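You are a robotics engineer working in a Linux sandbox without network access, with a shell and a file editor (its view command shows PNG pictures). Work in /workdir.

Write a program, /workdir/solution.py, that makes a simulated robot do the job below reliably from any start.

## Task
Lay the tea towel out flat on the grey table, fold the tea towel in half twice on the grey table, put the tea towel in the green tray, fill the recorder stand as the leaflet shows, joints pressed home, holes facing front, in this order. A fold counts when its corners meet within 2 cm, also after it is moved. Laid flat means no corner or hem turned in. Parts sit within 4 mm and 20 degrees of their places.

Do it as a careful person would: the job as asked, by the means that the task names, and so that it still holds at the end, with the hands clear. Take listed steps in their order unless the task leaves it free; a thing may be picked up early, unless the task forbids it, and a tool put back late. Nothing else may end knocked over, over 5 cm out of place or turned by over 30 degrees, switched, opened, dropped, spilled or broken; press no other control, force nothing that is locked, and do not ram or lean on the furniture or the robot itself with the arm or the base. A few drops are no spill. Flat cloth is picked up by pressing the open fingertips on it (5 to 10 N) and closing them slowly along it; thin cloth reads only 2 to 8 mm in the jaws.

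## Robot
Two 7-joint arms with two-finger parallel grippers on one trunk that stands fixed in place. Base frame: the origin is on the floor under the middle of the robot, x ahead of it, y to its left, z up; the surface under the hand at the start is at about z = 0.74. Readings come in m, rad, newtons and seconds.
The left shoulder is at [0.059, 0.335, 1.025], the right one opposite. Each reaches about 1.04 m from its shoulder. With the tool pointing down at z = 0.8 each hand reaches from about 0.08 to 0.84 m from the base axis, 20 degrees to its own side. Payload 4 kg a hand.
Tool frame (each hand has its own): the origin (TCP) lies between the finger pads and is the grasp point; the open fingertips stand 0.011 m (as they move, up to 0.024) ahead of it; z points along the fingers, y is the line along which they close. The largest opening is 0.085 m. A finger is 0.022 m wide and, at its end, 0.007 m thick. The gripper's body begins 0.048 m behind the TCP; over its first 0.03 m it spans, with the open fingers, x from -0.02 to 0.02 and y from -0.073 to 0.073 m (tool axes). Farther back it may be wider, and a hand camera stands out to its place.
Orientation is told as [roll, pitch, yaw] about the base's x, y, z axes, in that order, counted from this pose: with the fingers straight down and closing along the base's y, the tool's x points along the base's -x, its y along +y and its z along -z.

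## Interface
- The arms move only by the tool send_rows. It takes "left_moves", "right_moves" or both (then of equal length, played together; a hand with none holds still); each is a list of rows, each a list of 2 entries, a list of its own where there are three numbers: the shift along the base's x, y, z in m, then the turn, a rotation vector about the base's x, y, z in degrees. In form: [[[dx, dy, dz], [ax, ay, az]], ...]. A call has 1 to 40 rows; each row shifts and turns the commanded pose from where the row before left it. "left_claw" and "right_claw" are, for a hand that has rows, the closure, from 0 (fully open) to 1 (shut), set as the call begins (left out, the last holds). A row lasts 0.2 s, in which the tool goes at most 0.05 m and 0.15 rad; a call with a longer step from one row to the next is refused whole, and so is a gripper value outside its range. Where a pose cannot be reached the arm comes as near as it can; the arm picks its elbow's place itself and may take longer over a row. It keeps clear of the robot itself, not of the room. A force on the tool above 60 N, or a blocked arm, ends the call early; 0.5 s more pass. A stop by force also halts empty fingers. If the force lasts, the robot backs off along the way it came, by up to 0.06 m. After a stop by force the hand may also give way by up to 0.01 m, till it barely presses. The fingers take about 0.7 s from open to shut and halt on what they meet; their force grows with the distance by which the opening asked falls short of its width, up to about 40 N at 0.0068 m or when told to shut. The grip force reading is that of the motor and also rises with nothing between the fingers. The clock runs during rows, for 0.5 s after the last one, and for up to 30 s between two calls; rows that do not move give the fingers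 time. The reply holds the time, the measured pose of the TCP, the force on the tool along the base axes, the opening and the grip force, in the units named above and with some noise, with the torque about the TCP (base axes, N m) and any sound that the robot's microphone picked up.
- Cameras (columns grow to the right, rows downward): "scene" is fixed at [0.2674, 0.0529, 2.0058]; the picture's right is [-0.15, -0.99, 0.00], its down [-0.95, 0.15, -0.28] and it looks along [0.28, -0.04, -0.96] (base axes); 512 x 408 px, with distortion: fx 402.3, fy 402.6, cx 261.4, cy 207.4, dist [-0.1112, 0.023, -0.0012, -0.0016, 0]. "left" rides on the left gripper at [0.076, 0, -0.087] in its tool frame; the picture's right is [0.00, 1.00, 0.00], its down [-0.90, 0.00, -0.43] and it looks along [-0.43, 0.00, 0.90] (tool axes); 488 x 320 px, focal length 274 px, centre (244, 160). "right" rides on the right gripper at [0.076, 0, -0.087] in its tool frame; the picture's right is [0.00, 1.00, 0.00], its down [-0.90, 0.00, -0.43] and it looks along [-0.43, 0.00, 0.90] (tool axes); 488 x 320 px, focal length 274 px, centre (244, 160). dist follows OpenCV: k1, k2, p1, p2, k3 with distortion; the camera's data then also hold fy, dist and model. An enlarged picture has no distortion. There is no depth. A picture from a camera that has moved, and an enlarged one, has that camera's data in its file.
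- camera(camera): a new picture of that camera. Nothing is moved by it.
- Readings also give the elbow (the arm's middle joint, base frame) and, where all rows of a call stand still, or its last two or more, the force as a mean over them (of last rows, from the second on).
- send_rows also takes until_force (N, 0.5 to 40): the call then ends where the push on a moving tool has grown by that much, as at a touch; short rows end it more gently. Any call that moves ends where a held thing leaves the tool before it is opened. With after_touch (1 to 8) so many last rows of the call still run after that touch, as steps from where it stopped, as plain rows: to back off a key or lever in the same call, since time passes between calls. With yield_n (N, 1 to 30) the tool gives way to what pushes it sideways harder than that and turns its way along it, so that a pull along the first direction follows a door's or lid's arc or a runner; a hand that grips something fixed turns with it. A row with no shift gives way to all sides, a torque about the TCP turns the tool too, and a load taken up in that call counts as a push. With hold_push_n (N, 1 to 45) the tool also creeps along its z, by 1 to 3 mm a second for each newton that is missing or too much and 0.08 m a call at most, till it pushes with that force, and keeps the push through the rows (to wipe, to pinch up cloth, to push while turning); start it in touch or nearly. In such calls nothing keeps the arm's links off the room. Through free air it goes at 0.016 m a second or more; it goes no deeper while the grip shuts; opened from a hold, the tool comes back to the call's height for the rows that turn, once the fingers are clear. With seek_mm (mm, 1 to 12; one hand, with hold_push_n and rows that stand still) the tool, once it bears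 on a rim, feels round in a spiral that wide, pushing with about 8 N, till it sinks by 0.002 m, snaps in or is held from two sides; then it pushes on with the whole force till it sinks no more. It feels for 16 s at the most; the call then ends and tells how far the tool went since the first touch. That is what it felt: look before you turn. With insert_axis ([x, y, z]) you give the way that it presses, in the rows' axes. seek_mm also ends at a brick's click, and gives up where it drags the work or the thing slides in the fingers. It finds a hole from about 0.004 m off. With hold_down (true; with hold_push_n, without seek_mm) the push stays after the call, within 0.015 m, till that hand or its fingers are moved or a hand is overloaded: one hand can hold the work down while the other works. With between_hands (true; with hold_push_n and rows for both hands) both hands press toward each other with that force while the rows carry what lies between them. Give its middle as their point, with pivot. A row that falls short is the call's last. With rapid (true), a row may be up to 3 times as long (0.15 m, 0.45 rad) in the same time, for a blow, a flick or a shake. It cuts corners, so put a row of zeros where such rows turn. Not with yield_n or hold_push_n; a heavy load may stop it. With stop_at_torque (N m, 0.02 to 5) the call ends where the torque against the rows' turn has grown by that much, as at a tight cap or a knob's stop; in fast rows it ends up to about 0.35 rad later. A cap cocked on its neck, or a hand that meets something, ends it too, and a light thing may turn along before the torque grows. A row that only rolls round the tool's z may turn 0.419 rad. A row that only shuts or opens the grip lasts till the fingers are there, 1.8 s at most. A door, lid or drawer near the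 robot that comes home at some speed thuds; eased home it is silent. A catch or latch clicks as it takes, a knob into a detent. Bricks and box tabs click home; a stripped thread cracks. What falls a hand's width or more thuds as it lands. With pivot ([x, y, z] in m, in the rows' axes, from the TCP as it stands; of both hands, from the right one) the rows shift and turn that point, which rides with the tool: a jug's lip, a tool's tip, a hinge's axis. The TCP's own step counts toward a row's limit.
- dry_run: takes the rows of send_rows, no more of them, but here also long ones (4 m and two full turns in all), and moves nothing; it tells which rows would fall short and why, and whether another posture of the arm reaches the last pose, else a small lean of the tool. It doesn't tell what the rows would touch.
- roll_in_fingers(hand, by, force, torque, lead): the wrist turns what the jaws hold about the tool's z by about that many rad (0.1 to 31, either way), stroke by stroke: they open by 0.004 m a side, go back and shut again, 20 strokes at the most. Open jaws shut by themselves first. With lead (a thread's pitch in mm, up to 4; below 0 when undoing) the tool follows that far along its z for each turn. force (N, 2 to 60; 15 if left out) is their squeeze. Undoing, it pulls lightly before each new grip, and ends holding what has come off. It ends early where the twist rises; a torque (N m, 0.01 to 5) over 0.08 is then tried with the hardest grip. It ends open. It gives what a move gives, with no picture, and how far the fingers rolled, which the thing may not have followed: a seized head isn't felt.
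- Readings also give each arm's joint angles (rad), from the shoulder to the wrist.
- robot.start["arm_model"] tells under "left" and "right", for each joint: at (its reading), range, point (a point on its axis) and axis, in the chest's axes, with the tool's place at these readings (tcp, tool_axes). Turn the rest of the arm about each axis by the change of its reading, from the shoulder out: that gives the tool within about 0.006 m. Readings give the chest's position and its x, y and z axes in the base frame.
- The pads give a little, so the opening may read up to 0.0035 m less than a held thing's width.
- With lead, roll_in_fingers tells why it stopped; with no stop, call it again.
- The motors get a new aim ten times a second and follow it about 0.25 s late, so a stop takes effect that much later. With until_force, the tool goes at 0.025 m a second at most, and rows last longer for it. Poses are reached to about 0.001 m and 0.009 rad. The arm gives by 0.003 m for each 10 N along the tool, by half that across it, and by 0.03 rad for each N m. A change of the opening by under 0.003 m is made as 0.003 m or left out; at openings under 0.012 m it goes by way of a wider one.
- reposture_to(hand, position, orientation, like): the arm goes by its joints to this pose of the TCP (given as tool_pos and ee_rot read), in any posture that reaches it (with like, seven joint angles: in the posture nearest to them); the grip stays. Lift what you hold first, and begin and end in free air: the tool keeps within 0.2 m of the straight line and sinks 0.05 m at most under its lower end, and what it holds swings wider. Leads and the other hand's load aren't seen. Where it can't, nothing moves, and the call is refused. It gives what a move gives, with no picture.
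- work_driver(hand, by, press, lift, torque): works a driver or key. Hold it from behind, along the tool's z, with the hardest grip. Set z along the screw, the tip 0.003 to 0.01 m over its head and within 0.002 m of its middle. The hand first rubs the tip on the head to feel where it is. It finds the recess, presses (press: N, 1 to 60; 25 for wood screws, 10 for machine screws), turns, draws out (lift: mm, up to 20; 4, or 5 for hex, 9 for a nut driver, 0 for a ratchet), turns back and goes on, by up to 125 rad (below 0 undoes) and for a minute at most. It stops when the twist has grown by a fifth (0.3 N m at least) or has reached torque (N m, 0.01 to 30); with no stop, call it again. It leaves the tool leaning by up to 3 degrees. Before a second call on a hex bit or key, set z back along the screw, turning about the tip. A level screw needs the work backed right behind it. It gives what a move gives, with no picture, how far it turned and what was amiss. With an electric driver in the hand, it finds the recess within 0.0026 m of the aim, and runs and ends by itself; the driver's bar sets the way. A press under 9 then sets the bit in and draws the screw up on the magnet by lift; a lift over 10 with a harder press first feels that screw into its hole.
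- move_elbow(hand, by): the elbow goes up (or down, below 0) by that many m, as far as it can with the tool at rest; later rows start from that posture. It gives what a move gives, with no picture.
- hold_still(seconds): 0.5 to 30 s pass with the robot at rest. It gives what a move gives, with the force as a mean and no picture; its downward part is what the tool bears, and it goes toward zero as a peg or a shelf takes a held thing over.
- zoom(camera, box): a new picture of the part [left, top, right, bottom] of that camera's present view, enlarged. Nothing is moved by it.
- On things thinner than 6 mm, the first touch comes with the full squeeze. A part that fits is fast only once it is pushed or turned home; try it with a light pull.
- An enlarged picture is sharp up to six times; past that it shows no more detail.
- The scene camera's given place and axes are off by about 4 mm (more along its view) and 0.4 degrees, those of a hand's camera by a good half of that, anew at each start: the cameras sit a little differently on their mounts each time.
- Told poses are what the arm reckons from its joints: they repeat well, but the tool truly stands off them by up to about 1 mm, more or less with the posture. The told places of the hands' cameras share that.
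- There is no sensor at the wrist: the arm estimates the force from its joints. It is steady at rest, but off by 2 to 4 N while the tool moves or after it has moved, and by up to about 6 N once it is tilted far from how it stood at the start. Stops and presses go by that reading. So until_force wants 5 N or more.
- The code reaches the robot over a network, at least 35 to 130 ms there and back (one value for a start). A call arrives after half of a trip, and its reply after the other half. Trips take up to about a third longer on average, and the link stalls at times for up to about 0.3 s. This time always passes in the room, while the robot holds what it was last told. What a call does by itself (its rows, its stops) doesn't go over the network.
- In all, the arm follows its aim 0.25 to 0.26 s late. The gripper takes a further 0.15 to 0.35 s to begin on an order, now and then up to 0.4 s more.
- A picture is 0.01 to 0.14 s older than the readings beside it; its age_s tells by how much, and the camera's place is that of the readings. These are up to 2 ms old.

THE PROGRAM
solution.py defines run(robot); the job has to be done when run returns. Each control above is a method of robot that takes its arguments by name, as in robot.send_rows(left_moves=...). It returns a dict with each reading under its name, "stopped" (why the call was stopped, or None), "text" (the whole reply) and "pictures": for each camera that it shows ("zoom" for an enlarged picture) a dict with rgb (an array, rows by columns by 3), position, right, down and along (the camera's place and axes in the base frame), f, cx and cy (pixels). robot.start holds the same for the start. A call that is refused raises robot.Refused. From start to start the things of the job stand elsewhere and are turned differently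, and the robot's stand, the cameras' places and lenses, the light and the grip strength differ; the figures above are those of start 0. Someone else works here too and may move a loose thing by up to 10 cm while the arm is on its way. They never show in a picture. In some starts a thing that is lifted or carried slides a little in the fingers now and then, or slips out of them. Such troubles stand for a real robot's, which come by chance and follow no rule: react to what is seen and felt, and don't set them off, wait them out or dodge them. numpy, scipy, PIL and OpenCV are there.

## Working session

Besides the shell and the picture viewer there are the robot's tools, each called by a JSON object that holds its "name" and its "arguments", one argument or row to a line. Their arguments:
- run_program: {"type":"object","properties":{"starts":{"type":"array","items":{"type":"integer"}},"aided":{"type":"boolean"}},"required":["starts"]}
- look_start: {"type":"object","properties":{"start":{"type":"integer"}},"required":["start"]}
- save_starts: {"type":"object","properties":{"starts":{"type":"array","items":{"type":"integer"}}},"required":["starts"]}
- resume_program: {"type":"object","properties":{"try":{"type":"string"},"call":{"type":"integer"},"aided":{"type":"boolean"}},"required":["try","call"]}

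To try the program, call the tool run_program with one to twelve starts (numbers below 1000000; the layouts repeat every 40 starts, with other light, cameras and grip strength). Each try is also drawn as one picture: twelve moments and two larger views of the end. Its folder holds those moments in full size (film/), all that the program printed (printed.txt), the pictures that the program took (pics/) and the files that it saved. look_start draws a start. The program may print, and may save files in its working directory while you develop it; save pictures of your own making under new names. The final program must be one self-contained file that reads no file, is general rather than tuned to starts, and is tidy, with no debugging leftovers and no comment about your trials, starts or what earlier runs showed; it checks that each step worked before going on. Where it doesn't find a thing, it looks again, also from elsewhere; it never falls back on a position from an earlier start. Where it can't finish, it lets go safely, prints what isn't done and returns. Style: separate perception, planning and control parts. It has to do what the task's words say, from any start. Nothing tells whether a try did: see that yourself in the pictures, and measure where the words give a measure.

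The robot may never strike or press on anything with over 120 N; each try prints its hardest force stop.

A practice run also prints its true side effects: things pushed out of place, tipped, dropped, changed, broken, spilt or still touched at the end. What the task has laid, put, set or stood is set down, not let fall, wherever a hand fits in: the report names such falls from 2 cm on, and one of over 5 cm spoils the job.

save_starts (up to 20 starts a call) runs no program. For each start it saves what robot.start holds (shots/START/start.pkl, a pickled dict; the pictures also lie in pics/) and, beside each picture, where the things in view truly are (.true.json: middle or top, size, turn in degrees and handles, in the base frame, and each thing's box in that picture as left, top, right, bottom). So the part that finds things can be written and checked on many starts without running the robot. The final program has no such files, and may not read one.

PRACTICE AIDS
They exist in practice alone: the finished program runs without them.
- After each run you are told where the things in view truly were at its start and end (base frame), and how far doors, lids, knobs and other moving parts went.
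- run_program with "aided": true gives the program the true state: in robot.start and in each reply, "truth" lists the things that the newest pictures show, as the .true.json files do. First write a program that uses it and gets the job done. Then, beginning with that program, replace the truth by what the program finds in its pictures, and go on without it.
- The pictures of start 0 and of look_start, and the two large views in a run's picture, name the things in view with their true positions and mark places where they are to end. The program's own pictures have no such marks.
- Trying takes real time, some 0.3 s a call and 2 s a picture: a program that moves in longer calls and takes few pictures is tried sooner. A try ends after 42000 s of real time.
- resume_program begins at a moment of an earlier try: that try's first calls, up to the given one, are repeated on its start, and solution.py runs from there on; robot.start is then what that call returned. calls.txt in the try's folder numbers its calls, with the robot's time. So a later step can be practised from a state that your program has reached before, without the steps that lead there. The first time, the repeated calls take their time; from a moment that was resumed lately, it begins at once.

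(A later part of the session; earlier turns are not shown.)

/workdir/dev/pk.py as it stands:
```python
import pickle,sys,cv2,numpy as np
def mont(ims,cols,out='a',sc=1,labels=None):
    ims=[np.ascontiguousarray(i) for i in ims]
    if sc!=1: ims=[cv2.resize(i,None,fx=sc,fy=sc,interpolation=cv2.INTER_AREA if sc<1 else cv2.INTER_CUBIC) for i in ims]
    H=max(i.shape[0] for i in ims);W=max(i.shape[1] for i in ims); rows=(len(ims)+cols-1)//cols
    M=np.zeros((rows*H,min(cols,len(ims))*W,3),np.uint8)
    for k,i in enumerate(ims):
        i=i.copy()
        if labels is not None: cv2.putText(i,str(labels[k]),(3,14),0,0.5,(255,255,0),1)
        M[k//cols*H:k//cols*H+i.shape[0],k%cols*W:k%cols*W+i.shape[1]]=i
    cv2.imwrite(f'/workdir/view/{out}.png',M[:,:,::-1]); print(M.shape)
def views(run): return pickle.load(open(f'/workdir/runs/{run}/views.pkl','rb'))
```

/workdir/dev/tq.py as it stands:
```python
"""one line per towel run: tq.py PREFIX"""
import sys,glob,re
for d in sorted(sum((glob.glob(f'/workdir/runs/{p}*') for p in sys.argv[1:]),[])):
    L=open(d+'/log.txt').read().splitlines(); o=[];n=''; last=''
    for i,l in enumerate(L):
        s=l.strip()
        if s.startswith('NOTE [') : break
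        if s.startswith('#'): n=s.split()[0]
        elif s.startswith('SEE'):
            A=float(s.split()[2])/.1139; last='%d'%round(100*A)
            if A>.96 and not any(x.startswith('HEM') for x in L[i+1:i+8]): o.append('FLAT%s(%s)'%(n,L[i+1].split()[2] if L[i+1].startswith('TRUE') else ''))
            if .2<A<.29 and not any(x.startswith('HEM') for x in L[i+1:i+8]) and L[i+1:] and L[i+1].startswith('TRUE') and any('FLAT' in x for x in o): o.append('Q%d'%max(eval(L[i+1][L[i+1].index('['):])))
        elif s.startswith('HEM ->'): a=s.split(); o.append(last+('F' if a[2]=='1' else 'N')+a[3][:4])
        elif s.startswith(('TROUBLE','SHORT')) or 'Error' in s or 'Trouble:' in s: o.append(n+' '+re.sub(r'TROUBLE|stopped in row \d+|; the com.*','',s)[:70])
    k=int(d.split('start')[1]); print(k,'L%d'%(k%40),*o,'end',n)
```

```bash
cd /workdir && cp -r src dev/src_ctx18a && python dev/tq.py 097 | cut -c1-420
```

```text
50 L10 24Fstra 34Flaid 87Fdraw FLAT#90(0.97) FLAT#99(1.0) Q9 Q14 Q9 Q9 end #227
54 L14 31Fstra 37Flaid 81Fdraw 87Ndraw 96Nlaid FLAT#131(1.0) FLAT#141(1.0) Q7 Q9 Q23 Q22 Q24 end #293
55 L15 30Fshif 33Fstra 32Flaid 76Fdraw FLAT#97(0.97) 98Ndraw FLAT#113(0.98) FLAT#123(1.0) Q16 Q26 Q29 Q28 Q29 Q29 #277  the corners have come apart 43Fshif 35Fpull 43Flaid 37Npull 39Nshif 38Npull 41Nshif 39Fpull 42Flaid 36Nshif 39Npull 42Nshif 42Npull 41Flaid #519  the towel does not lie flat end #536
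56 L16 33Fstra 35Flaid 82Fdraw 89Nleft 89Nrigh 98Ndraw FLAT#475(0.98) Q20 Q20 Q22 Q22 Q25 Q24 #648  the corners have come apart end #663
58 L18 30Fshif 32Fpull 32Fstra 35Flaid 94Fdraw FLAT#111(0.98) FLAT#121(0.99) Q10 Q15 Q14 Q14 Q14 end #265
59 L19 28Fstra 35Flaid 67Fdraw 67Nleft 68Nrigh 69Flaid 79Ndraw 85Nlaid FLAT#195(0.98) FLAT#205(1.0) Q28 #281  the corners of the towel could not be taken Q31 Q31 23Fshif 24Fpull 25Fshif 24Fpull 25Npull 25Nshif 25Npull Q132 Q132 26Fshak 39Npull 39Fstra 39Flaid 41Ndraw #485  the towel does not lie flat end #499
61 L21 27Fshif 36Fstra 43Fmiss 43Npull 45Nshif 57Npull 55Nlaid 58Nleft 62Flaid 74Fdraw 76Ndraw 81Nlaid 93Ndraw 97Fdraw 96Flaid 96Fdraw 96Ndraw 97Nlaid 98Ndraw 99Fdraw FLAT#377(0.99) 99FiroL FLAT#384(0.99) 100FiroL FLAT#393(0.99) FLAT#405(1.0) FLAT#417(1.0) FLAT#427(0.99) Q7 Q19 Q15 Q15 Q15 end #571
63 L23 29Fstra 31Flaid 72Fdraw 85Ndraw 93Nlaid 97Ndraw FLAT#142(0.99) FLAT#152(1.0) Q6 Q12 Q10 Q9 end #289
64 L24 27Fstra 42Flaid 90Fdraw 93Ndraw FLAT#103(0.96) 96FiroL FLAT#110(0.99) Q9 Q12 Q10 Q11 end #253
86 L6 27Fstra 33Flaid 88Fdraw 89Ndraw FLAT#102(0.95) 96FiroR FLAT#111(0.99) FLAT#120(1.0) Q19 Q19 #200  the corners of the towel could not be taken Q19 Q19 23Fshif 23Fpull 22Fshif 23Fpull 23Nshif 23Npull 23Nshif Q79 Q79 23Fshak 27Npull 27Nshif 27Npull 27Nshif Q86 27Fpull 27Fshif 27Fpull Q85 Q85 27Fshak #450  the towel does not lie flat end #467
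89 L9 23Fstra 29Flaid 90Fdraw 98Ndraw 98Nlaid FLAT#138(0.99) FLAT#150(1.0) Q4 Q7 Q12 Q32 Q31 end #288
92 L12 26Fstra 36Flaid 85Fdraw 97Ndraw FLAT#104(0.99) FLAT#113(1.0) Q18 Q23 Q23 Q23 Q25 Q25 #269  the corners have come apart Q244 24Fshif 25Fpull 30Flaid 24Fshif 25Fpull 27Flaid 22Nshif Q150 25Npull 25Nlaid 34Fdraw #473  the towel does not lie flat end #487
```

```bash
cd /workdir && cat src/90_recorder.py
```

```text
PECKS = [np.zeros(2)] + [reach * heading(angle) for reach, count in ((0.0015, 6), (0.003, 12))
                         for angle in np.arange(count) * 360 / count]
BELOW = {'middle': 'foot', 'head': 'middle'}
FIRST_PUSH = {'rod': 6, 'foot': 40, 'middle': 16, 'head': 16}


class RecorderJob(Worker):
    """Fills the stand with the right hand, in the leaflet's order; the left hand only looks on."""

    def __init__(self, arms, scene):
        super().__init__(arms, scene)
        self.hold = None
        self.doubted = set()

    @property
    def pose(self):
        return self.arms.pose('right')

    @property
    def held(self):
        part, pose = self.hold
        return carried(part, pose, self.pose)

    def run(self):
        """Returns what is left undone."""
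        self.survey_board()
        undone = {}
        for key in LEAFLET_ORDER:
            try:
                if (BELOW.get(key[0]), key[1]) in undone:
                    raise Trouble('the joint below it is missing')
                self.fit(key)
            except Trouble as trouble:
                undone[key] = f'the {key[1]} {key[0]} is not in the stand ({trouble})'
        return list(undone.values())

    def views_round(self, place, distance):
        pictures = (self.look('right', at_height(place, TABLE_Z + 0.06), yaw, 30, distance) for yaw in (325, 250, 110, 35))
        return [picture for picture in pictures if picture]

    def survey_board(self):
        """Finds the board anew, and all loose parts on and about it."""
        pictures = self.views_round(self.scene.board.origin, 0.38)
        self.arms.tune('right', pictures)
        pictures = [self.arms.tuned('right', picture.data) for picture in pictures]
        self.scene.board = find_board(pictures, self.scene.table) or self.scene.board
        grid = Grid(self.scene.board, (0.56, 0.44), 0.003)
        self.scene.loose = {key: part for key, part in self.scene.loose.items()
                            if box_distance(*grid.frame.local(part.middle), (0.4, 0.3)) > 0}
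        for key in sorted(LEAFLET_ORDER, key=lambda key: -PROFILES[key[0]][0, -1]):
            if key not in self.scene.fitted and key not in self.scene.loose:
                self.note(key, self.scene.search(pictures, key, grid))

    def note(self, key, part):
        self.scene.loose.pop(key, None)
        if part:
            self.scene.loose[key] = part

    def seek(self, key):
        """Looks for a part that is not where it was last seen: about the board, then all over the table."""
        self.survey_board()
        for place in (self.scene.stand.origin, self.scene.table.world([-0.08, 0.12])):
            if key not in self.scene.loose:
                self.note(key, self.scene.search(self.views_round(place, 0.42), key, Grid(Frame(place, 0), (0.6, 0.7), 0.003)))
        if key not in self.scene.loose:
            raise Trouble('it was not found')

    def look_on(self, *view):
        """The left hand's picture, in a list that is empty if there is no place to look from."""
        picture = None
        with contextlib.suppress(Trouble):
            picture = self.look('left', *view)
        self.travel('left', REST['left'])
        return [picture] if picture else []

    def look_at(self, part, yaw):
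        return self.look('right', part.at(0.55 * part.length), yaw, 40, 0.2 + part.length / 2, part.length + 0.02,
                         self.scene.parts((part.kind, part.colour)))

    def from_aside(self, part):
        return self.look_on(part.middle, self.scene.stand.angle + 280, 55, 0.36, part.length + 0.05)

    def stand_has_moved(self):
        """Looks for the stand from aside, and notes where it is if that is elsewhere."""
        pictures = self.look_on(at_height(self.scene.stand.origin, STAND_TOP_Z), 280, 40, 0.5) + [self.arms.picture('right')]
        stand = find_stand(pictures, self.scene.table)
        if stand is None:
            raise Trouble('the stand was not found')
        stand = refitted_stand(pictures, stand)[0]
        moved = np.abs(stand.corners(STAND_SIZE) - self.scene.stand.corners(STAND_SIZE)).max() > 0.005
        if moved:
            self.scene.stand = stand
        return moved

    def fit(self, key):
        """Brings one part onto its seat and makes sure of it there."""
        last = Trouble('no grip on it suits its seat')
        for _ in range(12):
            try:
                log('FIT', key)  # DBG
                if self.hold:
                    self.recover(lying=True)
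                if key not in self.scene.fitted:
                    self.advance(key)
                if key in self.scene.fitted:
                    return self.make_sure(self.scene.seat(*key))
            except Trouble as trouble:
                log('TROUBLE', trouble)  # DBG
                last = trouble
                with contextlib.suppress(Trouble):
                    self.recover()
        raise last

    def advance(self, key):
        """Seats the part, or sets it down for a new grip if it lies or faces the wrong way, or else moves what hems it in."""
        part = self.inspect(key)
        transfer = plan_next_move(self.scene, part, self.pose.yaw)
        if transfer is None:
            part = self.inspect(self.neighbour(part))
            transfer = plan_next_move(self.scene, part, self.pose.yaw, to_seat=False)
        log('plan', transfer)  # DBG
        if transfer is None:
            raise Trouble('there is no room to take it')
        self.take(part, transfer)
        if transfer.seats:
            self.seat(transfer)
        else:
            self.set_down(transfer)

    def neighbour(self, part):
        """The loose part that most hems this one in."""
        apart = {key: part.distance(other.base[None])[0] for key, other in self.scene.loose.items() if other is not part}
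        if min(apart.values(), default=1) > 0.12:
            raise Trouble('there is no room to take it')
        return min(apart, key=apart.get)

    def recover(self, lying=False):
        """Backs off and sets down what the hand still holds."""
        raised = eased('right', self.pose.shifted(0.06 * UP), most=10)
        if raised and raised.p[2] < 1.15:
            self.arms.move({'right': raised})
        if self.hold and self.arms.gap('right') > 0.0015:
            spots = free_spots(self.scene, self.held, lying or self.held.axis[2] < 0.5)
            transfer = plan_putting(self.scene, self.held, self.pose, spots)
            if transfer is None:
                raise Trouble('there is no room to set it down')
            self.set_down(transfer)
        elif self.hold:
            self.note((self.held.kind, self.held.colour), None)
        self.hold = None

    def inspect(self, key):
        """Looks closely at a loose part, from one side after another till its holes show."""
        if key not in self.scene.loose:
            self.seek(key)
        part, pictures = self.scene.loose[key], []
        first = bearing(part.axis) + 60 if not part.upright else self.scene.board.angle if part.front is None else bearing(-part.front)
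        yaws = [first + turn for turn in (0, 120, 240, 180, 60, 300)]
        while yaws:
            picture = self.look_at(part, yaws.pop(0))
            if picture is None:
                continue
            pictures.append(picture)
            part = refitted(pictures, part, 0.002, *((0.0002, 1 if part.kind == 'rod' else 0.1) if part.upright else (0.001, 2)))
            log('inspect', part, agreement([picture], [part], 'base'), self.true(key))  # DBG
            if not shows(pictures, part):
                if len(pictures) == 1:
                    continue
                self.note(key, None)
                raise Trouble('it is not where it was seen')
            if part.kind == 'rod' or not part.upright:
                yaws = yaws if len(pictures) == 1 else []
                continue
            front = hole_direction(picture, part)
            if front is not None:
                settled = part.front is not None or abs(wrap(bearing(front) - bearing(picture.position - part.base))) < 50
                part, yaws = replace(part, front=front), [] if settled else [bearing(-front)]
        self.note(key, part)
        return part

    def take(self, part, transfer):
        self.grip(part, transfer)
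        self.arms.go({'right': self.pose.shifted(0.045 * UP)}, step=0.012)
        self.check_hold()

    def grip(self, part, transfer):
        """Checks from just above that the part is still there, and grips it. Glare may hide it, so it is doubted only once."""
        key = part.kind, part.colour
        self.travel('right', transfer.take.shifted(0.075 * UP), hand_balls(transfer.opening), key, opening=transfer.opening)
        picture = self.arms.close_up('right', part.middle, 0.14)
        log('hover', agreement([picture], [refitted([picture], part, 0.001, 0.0002, 0.1)], 'base', .003), refitted([picture], part, 0.001, 0.0002, 0.1), self.true(key))  # DBG
        if key not in self.doubted and not shows([picture], refitted([picture], part, 0.001, 0.0002, 0.1)):
            self.doubted.add(key)
            raise Trouble('it has been moved')
        self.arms.move({'right': transfer.take}, step=0.015, until_force=12)
        if not self.arms.arrived({'right': transfer.take}):
            raise Trouble('the fingers met something')
        self.arms.stay(['right'], opening=0)
        axis = unit(part.axis - (part.axis @ self.pose.axes[:, 1]) * self.pose.axes[:, 1])
        middle = part.at((self.pose.p - part.base) @ part.axis)
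        centred = part.moved(-self.pose.local(middle)[1] * self.pose.axes[:, 1],
                             Rotation.align_vectors([axis], [part.axis])[0].as_matrix(), middle)
        self.hold = centred, self.pose
        self.check_hold()

    def check_hold(self):
        if self.arms.gap('right') < 0.0015:
            raise Trouble('it is not in the fingers')

    def carry(self, transfer):
        self.travel('right', hover_pose(transfer), loaded_balls(self.pose, self.held), (self.held.kind, self.held.colour))
        self.check_hold()

    def look_at_held(self, seat):
        """Sees how the part sits in the fingers; returns the hand's own pictures."""
        aside = self.from_aside(self.held)
        pictures = [self.arms.picture('right'), self.arms.close_up('right', (self.held.base + seat.base) / 2, 0.11)]
        self.check_hold()
        end_on = length(np.cross(pictures[0].position - self.held.base, self.held.axis)) < 0.035
        if aside or not end_on:
            part, fit = refitted_in_hand(aside if end_on else pictures, aside, self.held, self.pose.p, self.pose.axes)
            log('in hand', self.pose.local(part.base) - self.pose.local(self.held.base), fit, len(aside), part, self.true((part.kind, part.colour)))  # DBG
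            if fit > SEEN:
                self.hold = part, self.pose
        return pictures

    def poise(self, target, above):
        """Holds the part in line with the target, a little above it."""
        goal = target.moved(above * UP)
        pose = bringing(self.pose, self.held, goal, self.pose.yaw)
        self.arms.go({'right': pose.shifted(0.004 * UP)}, {'right': pose}, step=0.015)
        for _ in range(3):
            miss = (goal.base - self.held.base)[:2]
            if length(miss) > 0.0005:
                self.arms.move({'right': self.pose.shifted(miss)})

    def push_down(self, by, force, step=0.003):
        """Lowers the hand by so much at most; returns whether it met that force."""
        return bool(self.arms.move({'right': self.pose.shifted(-by * UP)}, step=step, until_force=force))

    def release(self, opening):
        self.arms.stay(['right'], opening=opening)
        self.hold = None
        way = [self.pose.shifted(0.04 * UP), eased('right', self.pose.shifted(0.075 * UP))]
        self.arms.move(*({'right': pose} for pose in way if pose), step=0.02)

    def set_down(self, transfer):
        """Stands or lays the held part on the table."""
        self.carry(transfer)
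        target = replace(transfer.target, front=None)
        self.poise(target, 0.012)
        self.push_down(0.03, 6, 0.002)
        self.note((target.kind, target.colour), replace(target, base=at_height(self.held.base, target.base[2]), front=self.held.front))
        self.arms.stay(['right'], opening=transfer.opening + 0.01)
        self.arms.move({'right': self.pose.backed(0.04)}, step=0.02)
        self.release(transfer.opening + 0.01)

    def bring_to_stand(self, transfer):
        """Carries the part above its seat, and after the stand if that has been moved; returns the seat."""
        key = self.held.kind, self.held.colour
        for _ in range(3):
            self.carry(transfer)
            pictures = self.look_at_held(transfer.target)
            joints = [self.scene.seat(kind, colour) for kind, colour in self.scene.fitted if kind != 'rod']
            stand, fit = refitted_stand(pictures, self.scene.stand, joints)
            log('stand', stand, fit, self.arms.truth.get('recorder stand', {}).get('centre'))  # DBG
            if fit > SEEN:
                self.scene.stand = stand
            if fit > SEEN or not self.stand_has_moved():
                seat = self.scene.seat(*key)
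                return replace(seat, base=socket_place(pictures[-1], seat.base)) if seat.kind == 'rod' else seat
            transfer = plan_putting(self.scene, self.held, self.pose, [self.scene.seat(*key)])
            if transfer is None:
                break
        raise Trouble('the stand has been moved')

    def seat(self, transfer):
        """Feels the held part onto its seat, pushes it home and lets go of it."""
        seat = self.bring_to_stand(transfer)
        rod, depth = seat.kind == 'rod', FIT_DEPTH[seat.kind]
        short = lambda: self.held.base[2] - seat.base[2]
        self.arms.heard = ''
        for peck in PECKS:
            self.poise(seat.moved(at_height(peck, 0.0)), depth + 0.004)
            met = self.push_down(short() + 0.016, FIRST_PUSH[seat.kind])
            self.check_hold()
            log('short', short())  # DBG
            if not met and self.arms.force('right')[2] < 8:
                raise Trouble('its seat was not felt')
            if short() < depth - (0.008 if rod else 0.003):
                break
        else:
            raise Trouble('it did not go in')
        if seat.kind in BELOW and 'snap' not in self.arms.heard:
            self.push_down(short() + 0.018, 40, 0.002)
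            log('short', short())  # DBG
        self.note((seat.kind, seat.colour), None)
        self.scene.fitted.append((seat.kind, seat.colour))
        self.release(transfer.opening)

    def make_sure(self, seat):
        """Checks a part on its seat; presses it home and turns its holes to the front if need be."""
        if self.height_over(seat) > 0.004 or (seat.kind in BELOW and 'snap' not in self.arms.heard):
            self.press_home(seat)
            if self.height_over(seat) > 0.007:
                raise Trouble('it does not go home')
        if seat.kind != 'rod':
            picture = self.look_at(seat, bearing(-seat.front))
            front = picture and hole_direction(picture, refitted([picture], seat, 0.002, 0.0002, 0.1))
            log('front', front is not None and wrap(bearing(front) - bearing(seat.front)), self.true((seat.kind, seat.colour)))  # DBG
            if front is not None and abs(wrap(bearing(front) - bearing(seat.front))) > 10:
                self.twist(replace(seat, front=front), seat)
                raise Trouble('its holes do not face front')

    def height_over(self, seat):
        """How far above its seat a part stands that has been let go there."""
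        pictures = [self.arms.close_up('right', seat.middle, 0.14), *self.from_aside(seat)]
        found = refitted_on_seat(pictures, seat, FIT_DEPTH[seat.kind])
        marks = [agreement(own, [found], 'base', 0.002) for own in (pictures, pictures[:1], pictures[-1:])]
        log('seated', found, found.base[2] - seat.base[2], np.array(marks), self.true((seat.kind, seat.colour)))  # DBG
        if max(marks) < SEEN * (1.7 if seat.kind == 'rod' else 1):
            self.scene.fitted.remove((seat.kind, seat.colour))
            raise Trouble('it is not on its seat')
        return found.base[2] - seat.base[2]

    def press_home(self, seat):
        """Presses on the part's top with the fingertips, harder than the grip could."""
        log('PRESS')  # DBG
        opening, pose = 0.015 * (seat.kind == 'foot'), pressing(self.scene, seat, self.pose.yaw)
        self.travel('right', pose, hand_balls(WIDEST), (seat.kind, seat.colour), opening=opening)
        self.arms.stay(['right'], 2)
        self.push_down(FIT_DEPTH[seat.kind] + 0.04, 6 if seat.kind == 'rod' else 40, 0.0025)
        self.release(opening)

    def twist(self, part, seat):
        log('TWIST')  # DBG
        transfer = plan_transfer(self.scene, part, clear_grasps(self.scene, part), [seat], self.pose.yaw)
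        if transfer:
            self.grip(part, transfer)
            pose, self.hold = bringing(self.pose, self.held, replace(self.held, front=seat.front), self.pose.yaw), None
            self.arms.move({'right': pose})
            self.release(transfer.opening)

    def true(self, key):  # DBG
        t = self.arms.truth.get('cleaning rod' if key[0] == 'rod' else f'{key[1]} {key[0]} joint')  # DBG
        return t and ('T', t['centre'], t['tilt'], wrap(t['yaw'] - 90))  # DBG
```

```bash
cd /workdir && cat dev/cl.sh dev/fl.sh dev/m.py; W=220 dev/fl.sh 097_start86 150 201 "      C" | tail -50
```

```text
#!/bin/bash
# cl.sh RUN lo hi [keepF]: calls with true corners
awk -v lo=$2 -v hi=$3 '/^   #/{n=substr($1,2)+0} n>=lo&&n<=hi' /workdir/runs/$1/log.txt | sed -E "s/ e\[[^]]*\]//g; $([ -z "$4" ] && echo 's/ F\[[^]]*\]//g;') s/([^0-9])0\./\1./g; s/, /,/g; s/ t[0-9]+ / /; s/ l[01]@-?[0-9]+//g; s/ +/ /g" | awk '/#/{printf "%s", $0; next} /^ C/{print}' | cut -c1-230
#!/bin/bash
# fl.sh RUN lo hi [grep -v pattern]: log between calls
awk -v lo=$2 -v hi=$3 '/^   #/{n=substr($1,2)+0} n>=lo&&n<=hi' /workdir/runs/$1/log.txt | grep -v "${4:-@@@}" | sed -E 's/([^0-9])0\./\1./g; s/, /,/g; s/np.float64//g; s/ t[0-9]+ / /; s/ +/ /g; s/the force on the tool changed by as much as was a/TOUCH/; s/opening=.*room/room/' | cut -c1-${W:-170}
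import sys; sys.path.insert(0,'/workdir/dev')
from pk import *
ims=[];labs=[]
for a in sys.argv[3:]:
    r,c=a.split(':'); V=views(r)
    for k in c.split(','):
        v=next(v for v in V if v['call']==int(k)); ims.append(cv2.resize(v['rgb'],(488,320),interpolation=cv2.INTER_AREA)); labs.append(r.split('start')[1]+'#'+k)
mont(ims,int(sys.argv[1]),sc=float(sys.argv[2]),labels=labs)
 #150 l<[.2259,.3263,.7881] y185 l54@-85> F[1.2,-2.6,.1] g.072 e[.23,.62,1.28] 
 #152 l<[.2261,.3332,.7824] y185 l52@-85> F[.9,-2.9,-.7] g.0541 e[.23,.62,1.28] 
 #153 l<[.2251,.3397,.7779] y185 l50@-85> F[1.2,-2.0,-.6] g.0369 e[.23,.61,1.29] 
 #154 l<[.225,.3453,.7743] y185 l49@-85> F[1.5,-2.5,-.6] g.0221 e[.23,.61,1.29] 
 #155 l<[.225,.3495,.769] y185 l48@-85> F[1.3,-3.0,-.7] g.0099 e[.23,.61,1.29] 
 #156 l<[.2235,.3519,.7658] y185 l47@-85> F[1.6,-2.8,-.1] g.0029 e[.23,.61,1.29] 
 #158 l<[.4763,.3719,.8098] y344 l45@-84> F[.9,-2.4,.0] g.0029 e[.39,.41,1.28] r<[.4856,.1905,.8123] y27 l37@96> F[1.2,.9,.3] g.0029 e[.3,-.09,1.28] 
NOTE aim -.0045 -.001 true [[-6.0,2.0],[-19.0,-14.0],[-16.0,-15.0],[-6.0,2.0]]
 #161 l<[.4979,.3756,.7755] y362 l45@-85> F[1.7,-3.2,.6] g.0029 e[.41,.41,1.24] r<[.4979,.1879,.7769] y10 l40@96> F[.8,.2,2.2] g.0029 e[.33,-.1,1.25] 
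 #164 l<[.4993,.3717,.7805] y361 l45@-85> F[1.5,-2.1,.9] g.0156 e[.41,.4,1.24] r<[.4983,.1915,.7806] y10 l40@95> F[1.8,-.3,.6] g.0156 e[.32,-.09,1.25] 
 #165 l<[.4964,.3975,.7877] y361 l45@-84> F[1.6,-2.6,-.3] g.0156 e[.41,.42,1.24] r<[.5001,.1679,.7892] y10 l40@95> F[.3,.9,.3] g.0156 e[.33,-.11,1.26] 
 #166 l<[.4908,.4547,.8443] y361 l45@-85> F[2.0,-2.5,-.7] g.0156 e[.39,.45,1.26] r<[.5045,.1158,.8508] y9 l40@96> F[-.7,1.0,-1.3] g.0156 e[.31,-.14,1.31] 
 #167 l<[.4904,.4536,.8443] y270 l0@-82> F[-.3,1.5,1.2] g.0156 e[.31,.3,1.36] r<[.5044,.1167,.8503] y90 l0@-90> F[1.2,.0,.3] g.0156 e[.26,-.05,1.26] 
 #168 r<[.4198,-.3702,1.1001] y180 l0@141> F[.8,.5,1.9] g.0156 e[.11,-.32,1.44] 
 #169 l<[.4903,.454,1.0217] y270 l0@0> F[.2,1.5,1.0] g.0853 e[.23,.29,1.41] 
 elbow left .808 .404 .015 dev .0037 1.9
 elbow left .419 .0 .035 dev .0034 1.8
 #172 l<[.3746,.27,1.1105] y180 l26@0> F[-.4,1.7,-.8] g.0853 e[-.07,.33,1.43] 
SEE area .0258 sides [.1925,.1422,.1958,.1211] fault .0045 skew -.0023
TRUE open .25 top .764 03 12 01 23 02 13 [2,4,19,15,15,19]
 #174 l<[.4556,.2759,.8416] y74 l0@164> F[1.0,.3,1.1] g.0663 e[.26,.33,1.39] 
 #175 l<[.4542,.2751,.762] y74 l0@-69> F[1.1,.4,.7] g.0663 e[.32,.32,1.35] 
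 #176 l<[.4546,.275,.7606] y75 l0@-39> F[-.3,.8,6.2] g.0668 e[.32,.32,1.35] 6.7 
 #177 l<[.3111,.2881,.7619] y165 l10@165> F[2.4,1.1,3.8] g.0663 e[.28,.24,1.37] 6.7 
 #178 l<[.3202,.2852,.8201] y165 l10@167> F[1.4,.5,.9] g.0663 e[.23,.24,1.4] 
 #179 l<[.6482,.5794,1.1083] y180 l25@-0> F[-1.2,1.9,1.1] g.0853 e[.28,.37,1.38] 
tray Frame(origin=array([.6781196 ,.57950945]),angle=(4.75185483779469)) [.676,.58,.755]
 #181 l<[.6667,.6887,.8271] y185 l2@2> F[.7,.4,-.1] g.0299 e[.42,.48,1.18] 
 #182 l<[.6691,.6911,.7764] y185 l2@7> F[.5,.0,.1] g.0299 e[.43,.48,1.15] 10 
 #183 l<[.6692,.6909,.7775] y185 l2@7> F[.6,.2,.2] g.0029 e[.43,.48,1.15] 
 #184 l<[.5585,.422,.7772] y185 l2@9> F[-1.2,2.6,3.7] g.0029 e[.37,.27,1.3] 
 #185 l<[.5585,.4221,.777] y185 l2@8> F[-1.0,1.3,.5] g.02 e[.37,.27,1.3] 
 #186 l<[.5567,.4205,.8364] y185 l2@7> F[.7,1.3,.6] g.02 e[.34,.26,1.33] 
 #187 l<[.5571,.4203,.904] y185 l2@8> F[.2,1.0,.8] g.0853 e[.31,.26,1.35] 
 elbow left .798 .399 .019 dev .0066 1.8
 elbow left .38 -.0 .021 dev .006 1.7
 #190 l<[.5386,.3096,1.1083] y180 l26@0> F[-.5,1.9,.9] g.0853 e[.1,.34,1.44] 
tray Frame(origin=array([.56805921,.31005534]),angle=(5.045471592612297)) [.566,.311,.755]
 #192 l<[.3121,.3373,1.0474] y270 l11@90> F[-.7,1.1,.2] g.0853 e[.02,.34,1.44] 
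NOTE ledge [[164,-2],[-34,1],[-27,-147],[171,-140]] CALLS 193
SEE area .0279 sides [.1385,.1834,.1484,.2028] fault .0056 skew .0105
TRUE open .26 top .758 03 12 01 23 02 13 [5,5,19,15,14,19]
 #194 l<[.4492,.5385,1.1305] y270 l0@-143> F[.3,1.8,.7] g.0663 e[.18,.38,1.43] 
 #195 r<[.3058,.2878,.8421] y180 l0@-45> F[1.6,-1.8,1.6] g.0663 e[.19,.01,1.24] 
 #196 r<[.3072,.2879,.7621] y180 l0@-45> F[1.3,.2,.1] g.0663 e[.2,.02,1.2] 
 #197 r<[.3074,.2887,.7607] y180 l0@27> F[1.0,-.9,5.8] g.0668 e[.2,.02,1.2] 6.1 
 #198 r<[.3148,.2896,.7606] y180 l0@147> F[-1.7,-.8,4.7] g.0668 e[.21,.02,1.2] 6.1 
 #199 r<[.3159,.2875,.8151] y180 l0@147> F[1.7,-1.2,-.9] g.0663 e[.2,.01,1.23] 
 #200 l<[.3153,.4185,1.193] y270 l6@89> F[.2,.2,.8] g.0853 e[.01,.33,1.44] 
TROUBLE the corners of the towel could not be taken
```

```bash
cd /workdir && W=200 dev/fl.sh 097_start59 270 282 "      C" | tail -20; W=240 dev/cl.sh 097_start54 225 262; echo; dev/cl.sh 097_start89 230 262
```

```text
 #270 l<[.7418,.4637,.8278] y174 l0@-51> F[.8,-.5,2.6] g.0299 e[.45,.37,1.19] 
 #271 l<[.742,.4644,.7766] y174 l0@111> F[.6,-.7,4.3] g.0299 e[.45,.37,1.17] 10 
 #272 l<[.7419,.4646,.7763] y174 l0@121> F[.7,.1,4.1] g.0029 e[.45,.37,1.17] 
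 #273 l<[.6687,.1525,.7765] y174 l0@-51> F[.4,-1.3,1.9] g.0029 e[.39,.16,1.23] 
 #274 l<[.6688,.1516,.7775] y174 l0@-51> F[1.5,.0,2.5] g.02 e[.39,.16,1.23] 
 #275 l<[.6689,.1522,.8371] y174 l0@-40> F[.5,-.7,-.1] g.02 e[.37,.17,1.26] 
 #276 l<[.6259,.0405,1.1095] y180 l25@-0> F[-.8,.8,1.0] g.0853 e[.2,.15,1.38] 
tray Frame(origin=array([.65788128,.04323164]),angle=(-6.003274185716633)) [.657,.042,.755]
 #278 l<[.5695,.0602,1.1089] y202 l19@7> F[1.3,.6,1.9] g.0853 e[.17,.16,1.39] 
 elbow left .77 .385 .018 dev .0044 1.9
 elbow left .367 .0 .023 dev .0038 1.7
 #281 l<[.3993,.1181,1.0473] y270 l11@90> F[1.7,1.0,2.8] g.0853 e[.15,.24,1.42] 
TROUBLE the corners of the towel could not be taken
 #225 l<[.3529,.1001,.8275] y182 l45@-88> g.072  C [[355,94,-3],[355,96,-1],[356,96,1],[359,91,-7],.756]
 #226 l<[.3537,.0646,.7486] y182 l45@-88> g.072  C [[355,94,-3],[355,96,-1],[356,96,1],[359,91,-7],.756]
 #228 l<[.3664,.0588,.7861] y182 l45@-88> g.072  C [[371,89,33],[373,92,36],[373,91,39],[374,80,21],.779]
 #230 l<[.3655,.0679,.7829] y182 l45@-88> g.054  C [[362,88,30],[363,91,34],[361,90,36],[371,79,19],.776]
 #231 l<[.3642,.076,.7784] y182 l45@-88> g.0372  C [[360,89,28],[361,92,31],[360,91,33],[369,79,19],.773]
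 #232 l<[.366,.0818,.7746] y182 l45@-88> g.0221  C [[360,88,28],[361,92,31],[360,91,33],[369,78,18],.773]
 #233 l<[.3642,.0873,.7697] y182 l45@-88> g.0101  C [[358,91,24],[359,94,29],[358,94,31],[367,81,15],.771]
 #234 l<[.3649,.0899,.7672] y182 l45@-88> g.0039  C [[359,92,24],[359,95,28],[358,95,30],[368,82,14],.77]
 #236 r<[.3603,-.1092,.8339] y92> g.0361  C [[359,92,24],[359,95,28],[358,95,30],[368,82,14],.77]
 #237 r<[.3616,-.0285,.7734] y92> g.0361  C [[359,92,24],[359,95,28],[358,95,30],[368,82,14],.77]
 #238 r<[.3625,-.0283,.7684] y92> g.0364 8  C [[359,92,24],[359,95,28],[358,95,30],[368,82,14],.77]
 #239 r<[.3687,-.0278,.7695] y92> g.0221 8  C [[359,92,24],[359,95,28],[358,95,30],[368,82,14],.77]
 #240 r<[.3727,-.0272,.7697] y92> g.0123 8  C [[359,91,24],[359,94,28],[358,95,30],[368,82,14],.77]
 #241 r<[.3792,-.0268,.7696] y92> g.0048 8  C [[359,91,24],[360,94,28],[358,94,30],[369,81,14],.77]
 #242 r<[.38,-.0274,.7793] y92> g.002  C [[359,91,24],[360,94,28],[358,94,30],[369,82,14],.77]
 #244 l<[.3736,.0883,.784] y192 l40@-87> g.0039 r<[.3872,-.0268,.7901] y92> g.002  C [[367,90,41],[368,92,46],[367,92,48],[376,82,29],.788]
 #247 l<[.818,.1027,1.0017] y256 l38@-58> g.0039 r<[.8178,-.0065,.9925] y92 l36@2> g.002  C [[817,97,265],[817,103,268],[817,102,270],[825,97,250],1.01]
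 #248 l<[.8176,.1025,1.0021] y256 l38@-58> g.0039 r<[.8172,-.0067,.9924] y92 l36@2> g.002  C [[817,96,265],[817,102,268],[817,102,271],[824,97,250],1.011]
 #251 l<[.6247,.098,.7864] y182 l33@-88> g.0039 r<[.6385,-.0118,.7879] y92> g.002  C [[620,100,44],[623,102,49],[620,101,51],[630,92,33],.792]
 #252 l<[.6246,.1025,.7819] y182 l33@-88> g.0249 r<[.6315,-.013,.7865] y92> g.0249  C [[610,111,32],[600,108,23],[598,106,25],[622,104,21],.783]
 #253 l<[.6237,.1463,.849] y182 l33@-88> g.0249 r<[.6316,-.0136,.8668] y92> g.0249  C [[610,119,8],[599,110,5],[598,109,8],[621,107,5],.775]
 #254 l<[.6239,.2362,.8489] y182 l33@-88> g.0249  C [[610,119,8],[599,110,5],[598,109,8],[621,107,5],.775]
 #255 r<[.42,-.3702,1.0999] y180> g.0249  C [[610,119,8],[599,110,5],[598,109,8],[621,107,5],.775]
 #256 l<[.6766,.0413,1.109] y180 l25@1> g.0851  C [[610,119,8],[599,110,5],[598,109,8],[621,107,5],.775]
 #258 l<[.6444,.0409,1.1102] y180 l25@0> g.0851  C [[610,119,8],[599,110,5],[598,109,8],[621,107,5],.775]
 #260 l<[.697,.0677,.842] y185> g.0664  C [[610,119,8],[599,110,5],[598,109,8],[621,107,5],.775]
 #261 l<[.6968,.0664,.7643] y185> g.0669  C [[610,119,8],[598,110,5],[598,109,7],[621,107,5],.776]
 #262 l<[.6979,.0666,.7641] y185> g.0664 10.0  C [[610,119,8],[599,110,5],[598,109,7],[621,107,5],.776]

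 #231 l<[.2802,.2411,.7878] y176 l53@-94> g.0724  C [[287,270,31],[279,270,37],[274,268,40],[285,264,27],.78]
 #233 l<[.2815,.2491,.7827] y176 l51@-94> g.0542  C [[284,269,30],[274,270,34],[270,268,34],[282,264,25],.774]
 #234 l<[.2808,.2563,.7784] y176 l49@-94> g.0371  C [[282,268,31],[274,270,35],[269,267,35],[282,265,27],.775]
 #235 l<[.2817,.2604,.7744] y176 l48@-94> g.0224  C [[282,266,31],[274,268,35],[269,266,35],[281,263,27],.775]
 #236 l<[.282,.2656,.7697] y176 l47@-94> g.0105  C [[283,269,30],[274,271,33],[270,269,32],[281,266,25],.773]
 #237 l<[.2817,.2679,.767] y176 l46@-94> g.0038  C [[282,270,28],[273,272,31],[269,271,31],[281,267,24],.772]
 #239 r<[.2661,.0707,.8338] y86> g.036  C [[282,270,27],[273,273,31],[269,271,30],[281,267,23],.771]
 #240 r<[.2661,.1491,.7744] y86> g.036  C [[282,270,27],[273,272,31],[269,271,30],[281,267,23],.771]
 #241 r<[.2661,.1493,.7689] y86> g.036 8  C [[282,270,28],[273,272,31],[269,271,30],[281,267,23],.771]
 #242 r<[.2724,.1496,.7694] y86> g.0241 8  C [[282,270,27],[273,272,31],[269,271,30],[281,267,23],.771]
 #243 r<[.2793,.1496,.7696] y86> g.0112 8  C [[282,270,27],[273,272,31],[269,270,30],[281,267,23],.771]
 #244 r<[.2839,.1503,.769] y86> g.0032 8  C [[282,270,27],[273,272,31],[269,270,30],[281,266,23],.771]
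 #245 r<[.2845,.149,.7773] y86> g.0028  C [[282,270,28],[273,272,31],[269,270,30],[281,266,23],.771]
 #247 l<[.7238,.2294,1.0062] y253 l34@-84> g.0038 r<[.7074,.124,.9932] y86 l36@-4> g.0028  C [[723,231,268],[721,227,275],[721,222,275],[722,226,265],1.015]
 #248 l<[.7381,.2289,1.0068] y253 l34@-83> g.0038 r<[.7211,.1236,.9941] y86 l38@-4> g.0028  C [[737,230,269],[736,226,275],[735,222,276],[736,226,265],1.016]
 #249 l<[.7381,.2286,1.0069] y253 l34@-83> g.0038 r<[.7215,.1232,.9934] y86 l38@-4> g.0028  C [[737,230,269],[736,226,275],[735,222,276],[736,226,265],1.016]
 #252 l<[.5418,.2479,.7843] y176 l33@-93> g.0038 r<[.544,.1335,.7865] y86> g.0028  C [[544,250,46],[534,251,49],[529,250,48],[541,248,41],.791]
 #253 l<[.5413,.252,.7817] y176 l33@-94> g.0248 r<[.5371,.1352,.7865] y86> g.0248  C [[525,259,30],[514,259,28],[502,249,10],[523,257,25],.776]
 #254 l<[.5452,.2954,.8488] y176 l33@-94> g.0248 r<[.5379,.1347,.8666] y86> g.0248  C [[526,269,7],[517,267,6],[501,249,6],[523,265,5],.771]
 #255 l<[.5449,.385,.8484] y176 l33@-94> g.0248  C [[526,269,7],[517,267,6],[501,249,6],[523,265,5],.771]
 #256 r<[.42,-.3702,1.1] y180> g.0248  C [[526,269,7],[517,267,6],[501,249,6],[523,265,5],.771]
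 #257 l<[.5869,.1775,1.1084] y180 l26@-0> g.0851  C [[526,269,7],[517,267,6],[501,249,6],[523,265,5],.771]
 #259 l<[.5528,.1811,1.1111] y180 l25@-0> g.0851  C [[526,269,7],[517,267,6],[501,249,6],[523,265,5],.771]
 #261 l<[.6727,.2487,.8609] y138> g.0  C [[526,269,7],[517,267,6],[501,249,6],[523,265,5],.771]
 #262 l<[.6715,.2486,.7787] y138> g.0  C [[526,269,7],[517,267,6],[501,249,6],[523,265,5],.771]
```

```bash
cd /workdir && python - <<'E'
import sys; sys.path.insert(0,'dev')
from pk import *
for r in ('097_start54','097_start89','097_start59'):
    print(r,[(v['call'],v['hand'][0]) for v in views(r) if 215<v['call']<295])
E
```

```text
097_start54 [(219, 'l'), (224, 'l'), (227, 'l'), (229, 'l'), (235, 'l'), (243, 'r'), (250, 's'), (257, 'l'), (259, 'l'), (266, 'l'), (268, 'l'), (280, 'l'), (283, 'l'), (291, 'l')]
097_start89 [(218, 'l'), (220, 'l'), (227, 'l'), (230, 'l'), (232, 'l'), (238, 'l'), (246, 'r'), (251, 's'), (258, 'l'), (260, 'l'), (275, 'l'), (278, 'l'), (286, 'l'), (290, 'r'), (292, 'r')]
097_start59 [(216, 'l'), (217, 'r'), (231, 'l'), (238, 'l'), (241, 'l'), (243, 'l'), (249, 'l'), (251, 'l'), (252, 'r'), (254, 'l'), (255, 'r'), (262, 'l'), (269, 'l'), (277, 'l'), (282, 'l'), (285, 'l'), (293, 'l')]
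```

```bash
cd /workdir && python dev/m.py 4 0.75 097_start54:224,235,250,259 097_start89:227,238,251,260 097_start59:231,262,282,293
```

```text
(720, 1464, 3)
```

View /workdir/view/a.png

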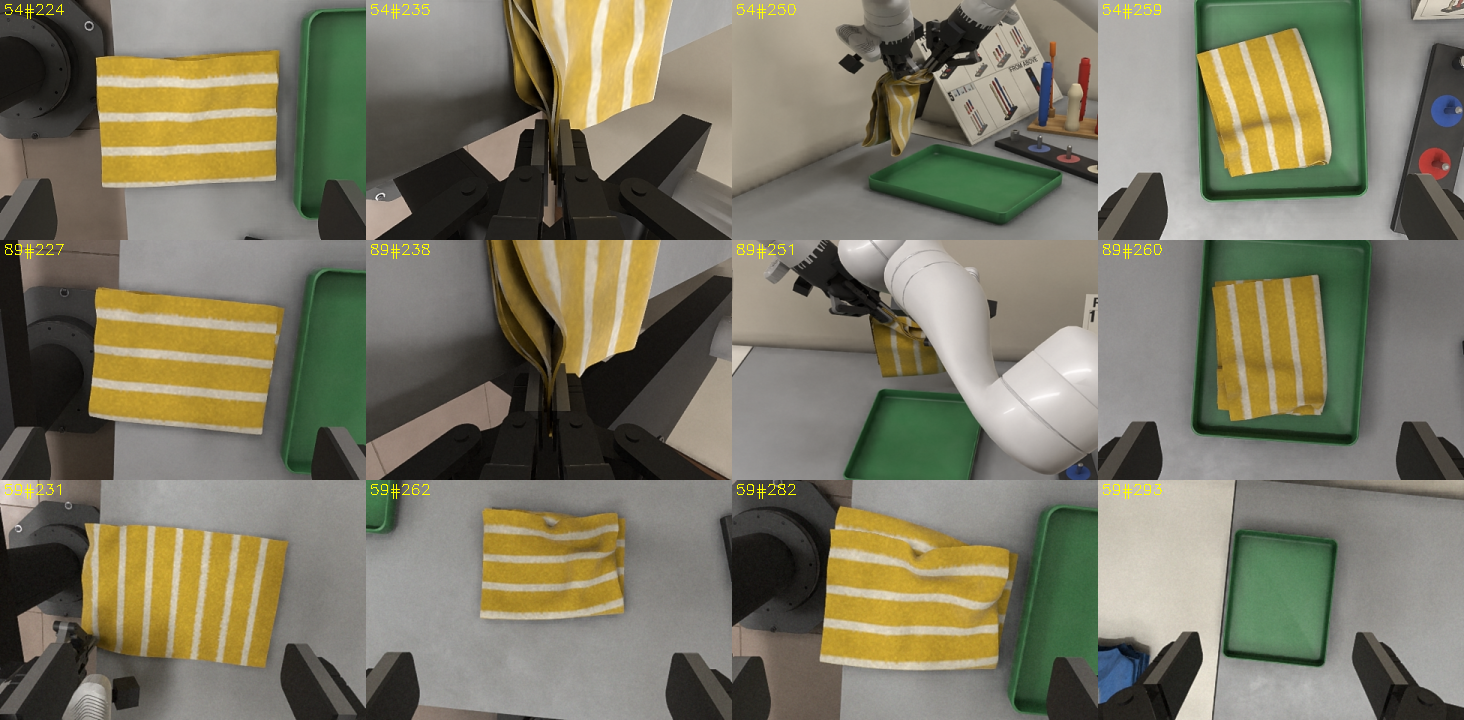

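```bash
cd /workdir/dev && cat f2.py && python f2.py 097 | cut -c1-260
```

```text
"""f2.py RUN...: fold-2 error budget in the table's axes (mm)"""
import sys,re,pickle,glob; sys.path.insert(0,'/workdir/dev')
from sol import *
def calls(run):
    L=open(f'/workdir/runs/{run}/log.txt').read().splitlines(); out=[]; P={};G={}
    for l in L:
        s=l.strip()
        if s.startswith('#'):
            n=int(s.split()[0][1:]); P=dict(P);G=dict(G); hs=''
            for h,p,y,ln,b,g in re.findall(r' ([lr])<(\[.*?\]) y(-?\d+) l(\d+)@(-?\d+)> F\[.*?\] g(-?[.\d]+)',s):
                P[h]=Pose(eval(p),float(y),float(ln)*heading(float(b))); G[h]=float(g); hs+=h
        elif s.startswith('C [['): out.append(dict(n=n,P=P,G=G,hs=hs,C=np.array(eval(s[2:])[:4],float)))
    return out
def scene_of(run):
    fr=pickle.load(open(sorted(glob.glob('/workdir/runs/*_'+run.split('_')[1]+'/state.pkl'))[-1],'rb'))[2]; return Scene(*[Frame(*f) for f in fr[:5]])
S=lambda a:str(np.round(a).astype(int).tolist()).replace(' ','')
if __name__=='__main__':
  for run in sorted(sum((glob.glob(f'/workdir/runs/{p}*') for p in sys.argv[1:]),[])):
    run=run.split('/')[-1]; K=calls(run); T=scene_of(run).table; loc=lambda d:np.r_[T.axes@d[:2],d[2:]]
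    k=next((i for i,c in enumerate(K) if c['hs']=='lr' and length(c['P']['l'].lean)>38 and c['P']['l'].yaw>330 and c['P']['l'].p[2]<.79),None)
    if k is None: continue
    a=max(i for i in range(k) if K[i]['G']['l']>.055 and K[i]['P']['l'].p[2]>.8); g=max(i for i in range(k) if K[i]['hs']=='l')
    tip=lambda c:c['P']['l'].backed(-FINGERTIP).p*1000-[0,0,740]
    A,Gr,E,R=K[a],K[g],K[k],K[k+3]
    am=next(l.split()[2:4] for l in open(f'/workdir/runs/{run}/log.txt') if l.startswith('NOTE aim'))
    print(run[9:],S(1000*np.array(am,float)),'z',S(A['C'][1:3,2]),'2-1',S(loc(A['C'][2]-A['C'][1])),'| held',*[S(loc(Gr['C'][i]-tip(Gr))) for i in (1,2)],'| end',*[S(loc(E['C'][i]-tip(E))) for i in (1,2,0)],'| rel',*[S(loc(R['C'][i]-tip(E))) for i in (1,2,0)])
50 [2,9] z [-15,-19] 2-1 [-1,-2,-4] | held [-7,10,11] [-9,8,7] | end [4,11,11] [13,7,9] [6,20,-16] | rel [10,19,-16] [10,17,-15] [6,20,-18]
54 [-2,9] z [-4,-12] 2-1 [2,0,-8] | held [-7,11,9] [-7,10,6] | end [7,12,10] [14,10,8] [10,19,-12] | rel [13,19,-15] [14,16,-13] [10,19,-16]
55 [2,7] z [-3,-6] 2-1 [-2,-1,-3] | held [-6,12,12] [-9,9,8] | end [3,12,12] [12,8,10] [2,20,-18] | rel [8,17,-9] [14,11,-13] [2,20,-17]
56 [-8,9] z [-3,-10] 2-1 [-2,0,-7] | held [0,3,3] [-10,10,7] | end [-2,4,3] [13,9,10] [9,19,-17] | rel [9,11,-16] [22,14,-8] [9,19,-18]
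58 [-2,8] z [-7,-15] 2-1 [-2,-2,-8] | held [-2,15,15] [-3,13,11] | end [-1,16,15] [6,12,13] [6,22,-18] | rel [8,24,-16] [5,23,-10] [6,22,-18]
59 [-4,-3] z [2,-7] 2-1 [-6,-2,-9] | held [3,10,10] [0,10,8] | end [-5,10,9] [3,9,9] [-3,18,-16] | rel [7,12,6] [3,15,6] [-2,17,-16]
61 [-2,8] z [11,-5] 2-1 [-3,1,-16] | held [-3,7,8] [-6,7,7] | end [1,8,7] [10,6,7] [4,20,-14] | rel [5,17,-16] [6,18,-13] [3,20,-17]
63 [-6,9] z [0,-6] 2-1 [-4,0,-6] | held [-3,10,11] [-9,8,8] | end [0,11,10] [12,8,9] [9,21,-18] | rel [8,19,-16] [10,17,-14] [9,21,-17]
64 [0,8] z [-1,-9] 2-1 [-2,-1,-8] | held [-3,12,12] [-5,12,10] | end [0,12,11] [8,11,11] [7,21,-11] | rel [11,18,-16] [10,17,-14] [7,21,-18]
86 [-4,-1] z [-4,-6] 2-1 [1,0,-2] | held [-10,9,9] [-8,9,8] | end [8,9,10] [12,8,10] [0,21,-13] | rel [18,16,-19] [14,17,-17] [0,21,-17]
89 [-2,9] z [6,-2] 2-1 [-3,2,-8] | held [-3,14,15] [-5,13,13] | end [-1,16,14] [8,12,14] [9,20,-16] | rel [9,24,-17] [8,21,-15] [9,20,-18]
92 [-2,12] z [-4,-9] 2-1 [-3,0,-5] | held [-12,10,11] [-15,10,10] | end [9,11,11] [18,10,11] [14,19,-17] | rel [16,20,-6] [25,18,-7] [14,19,-17]
```

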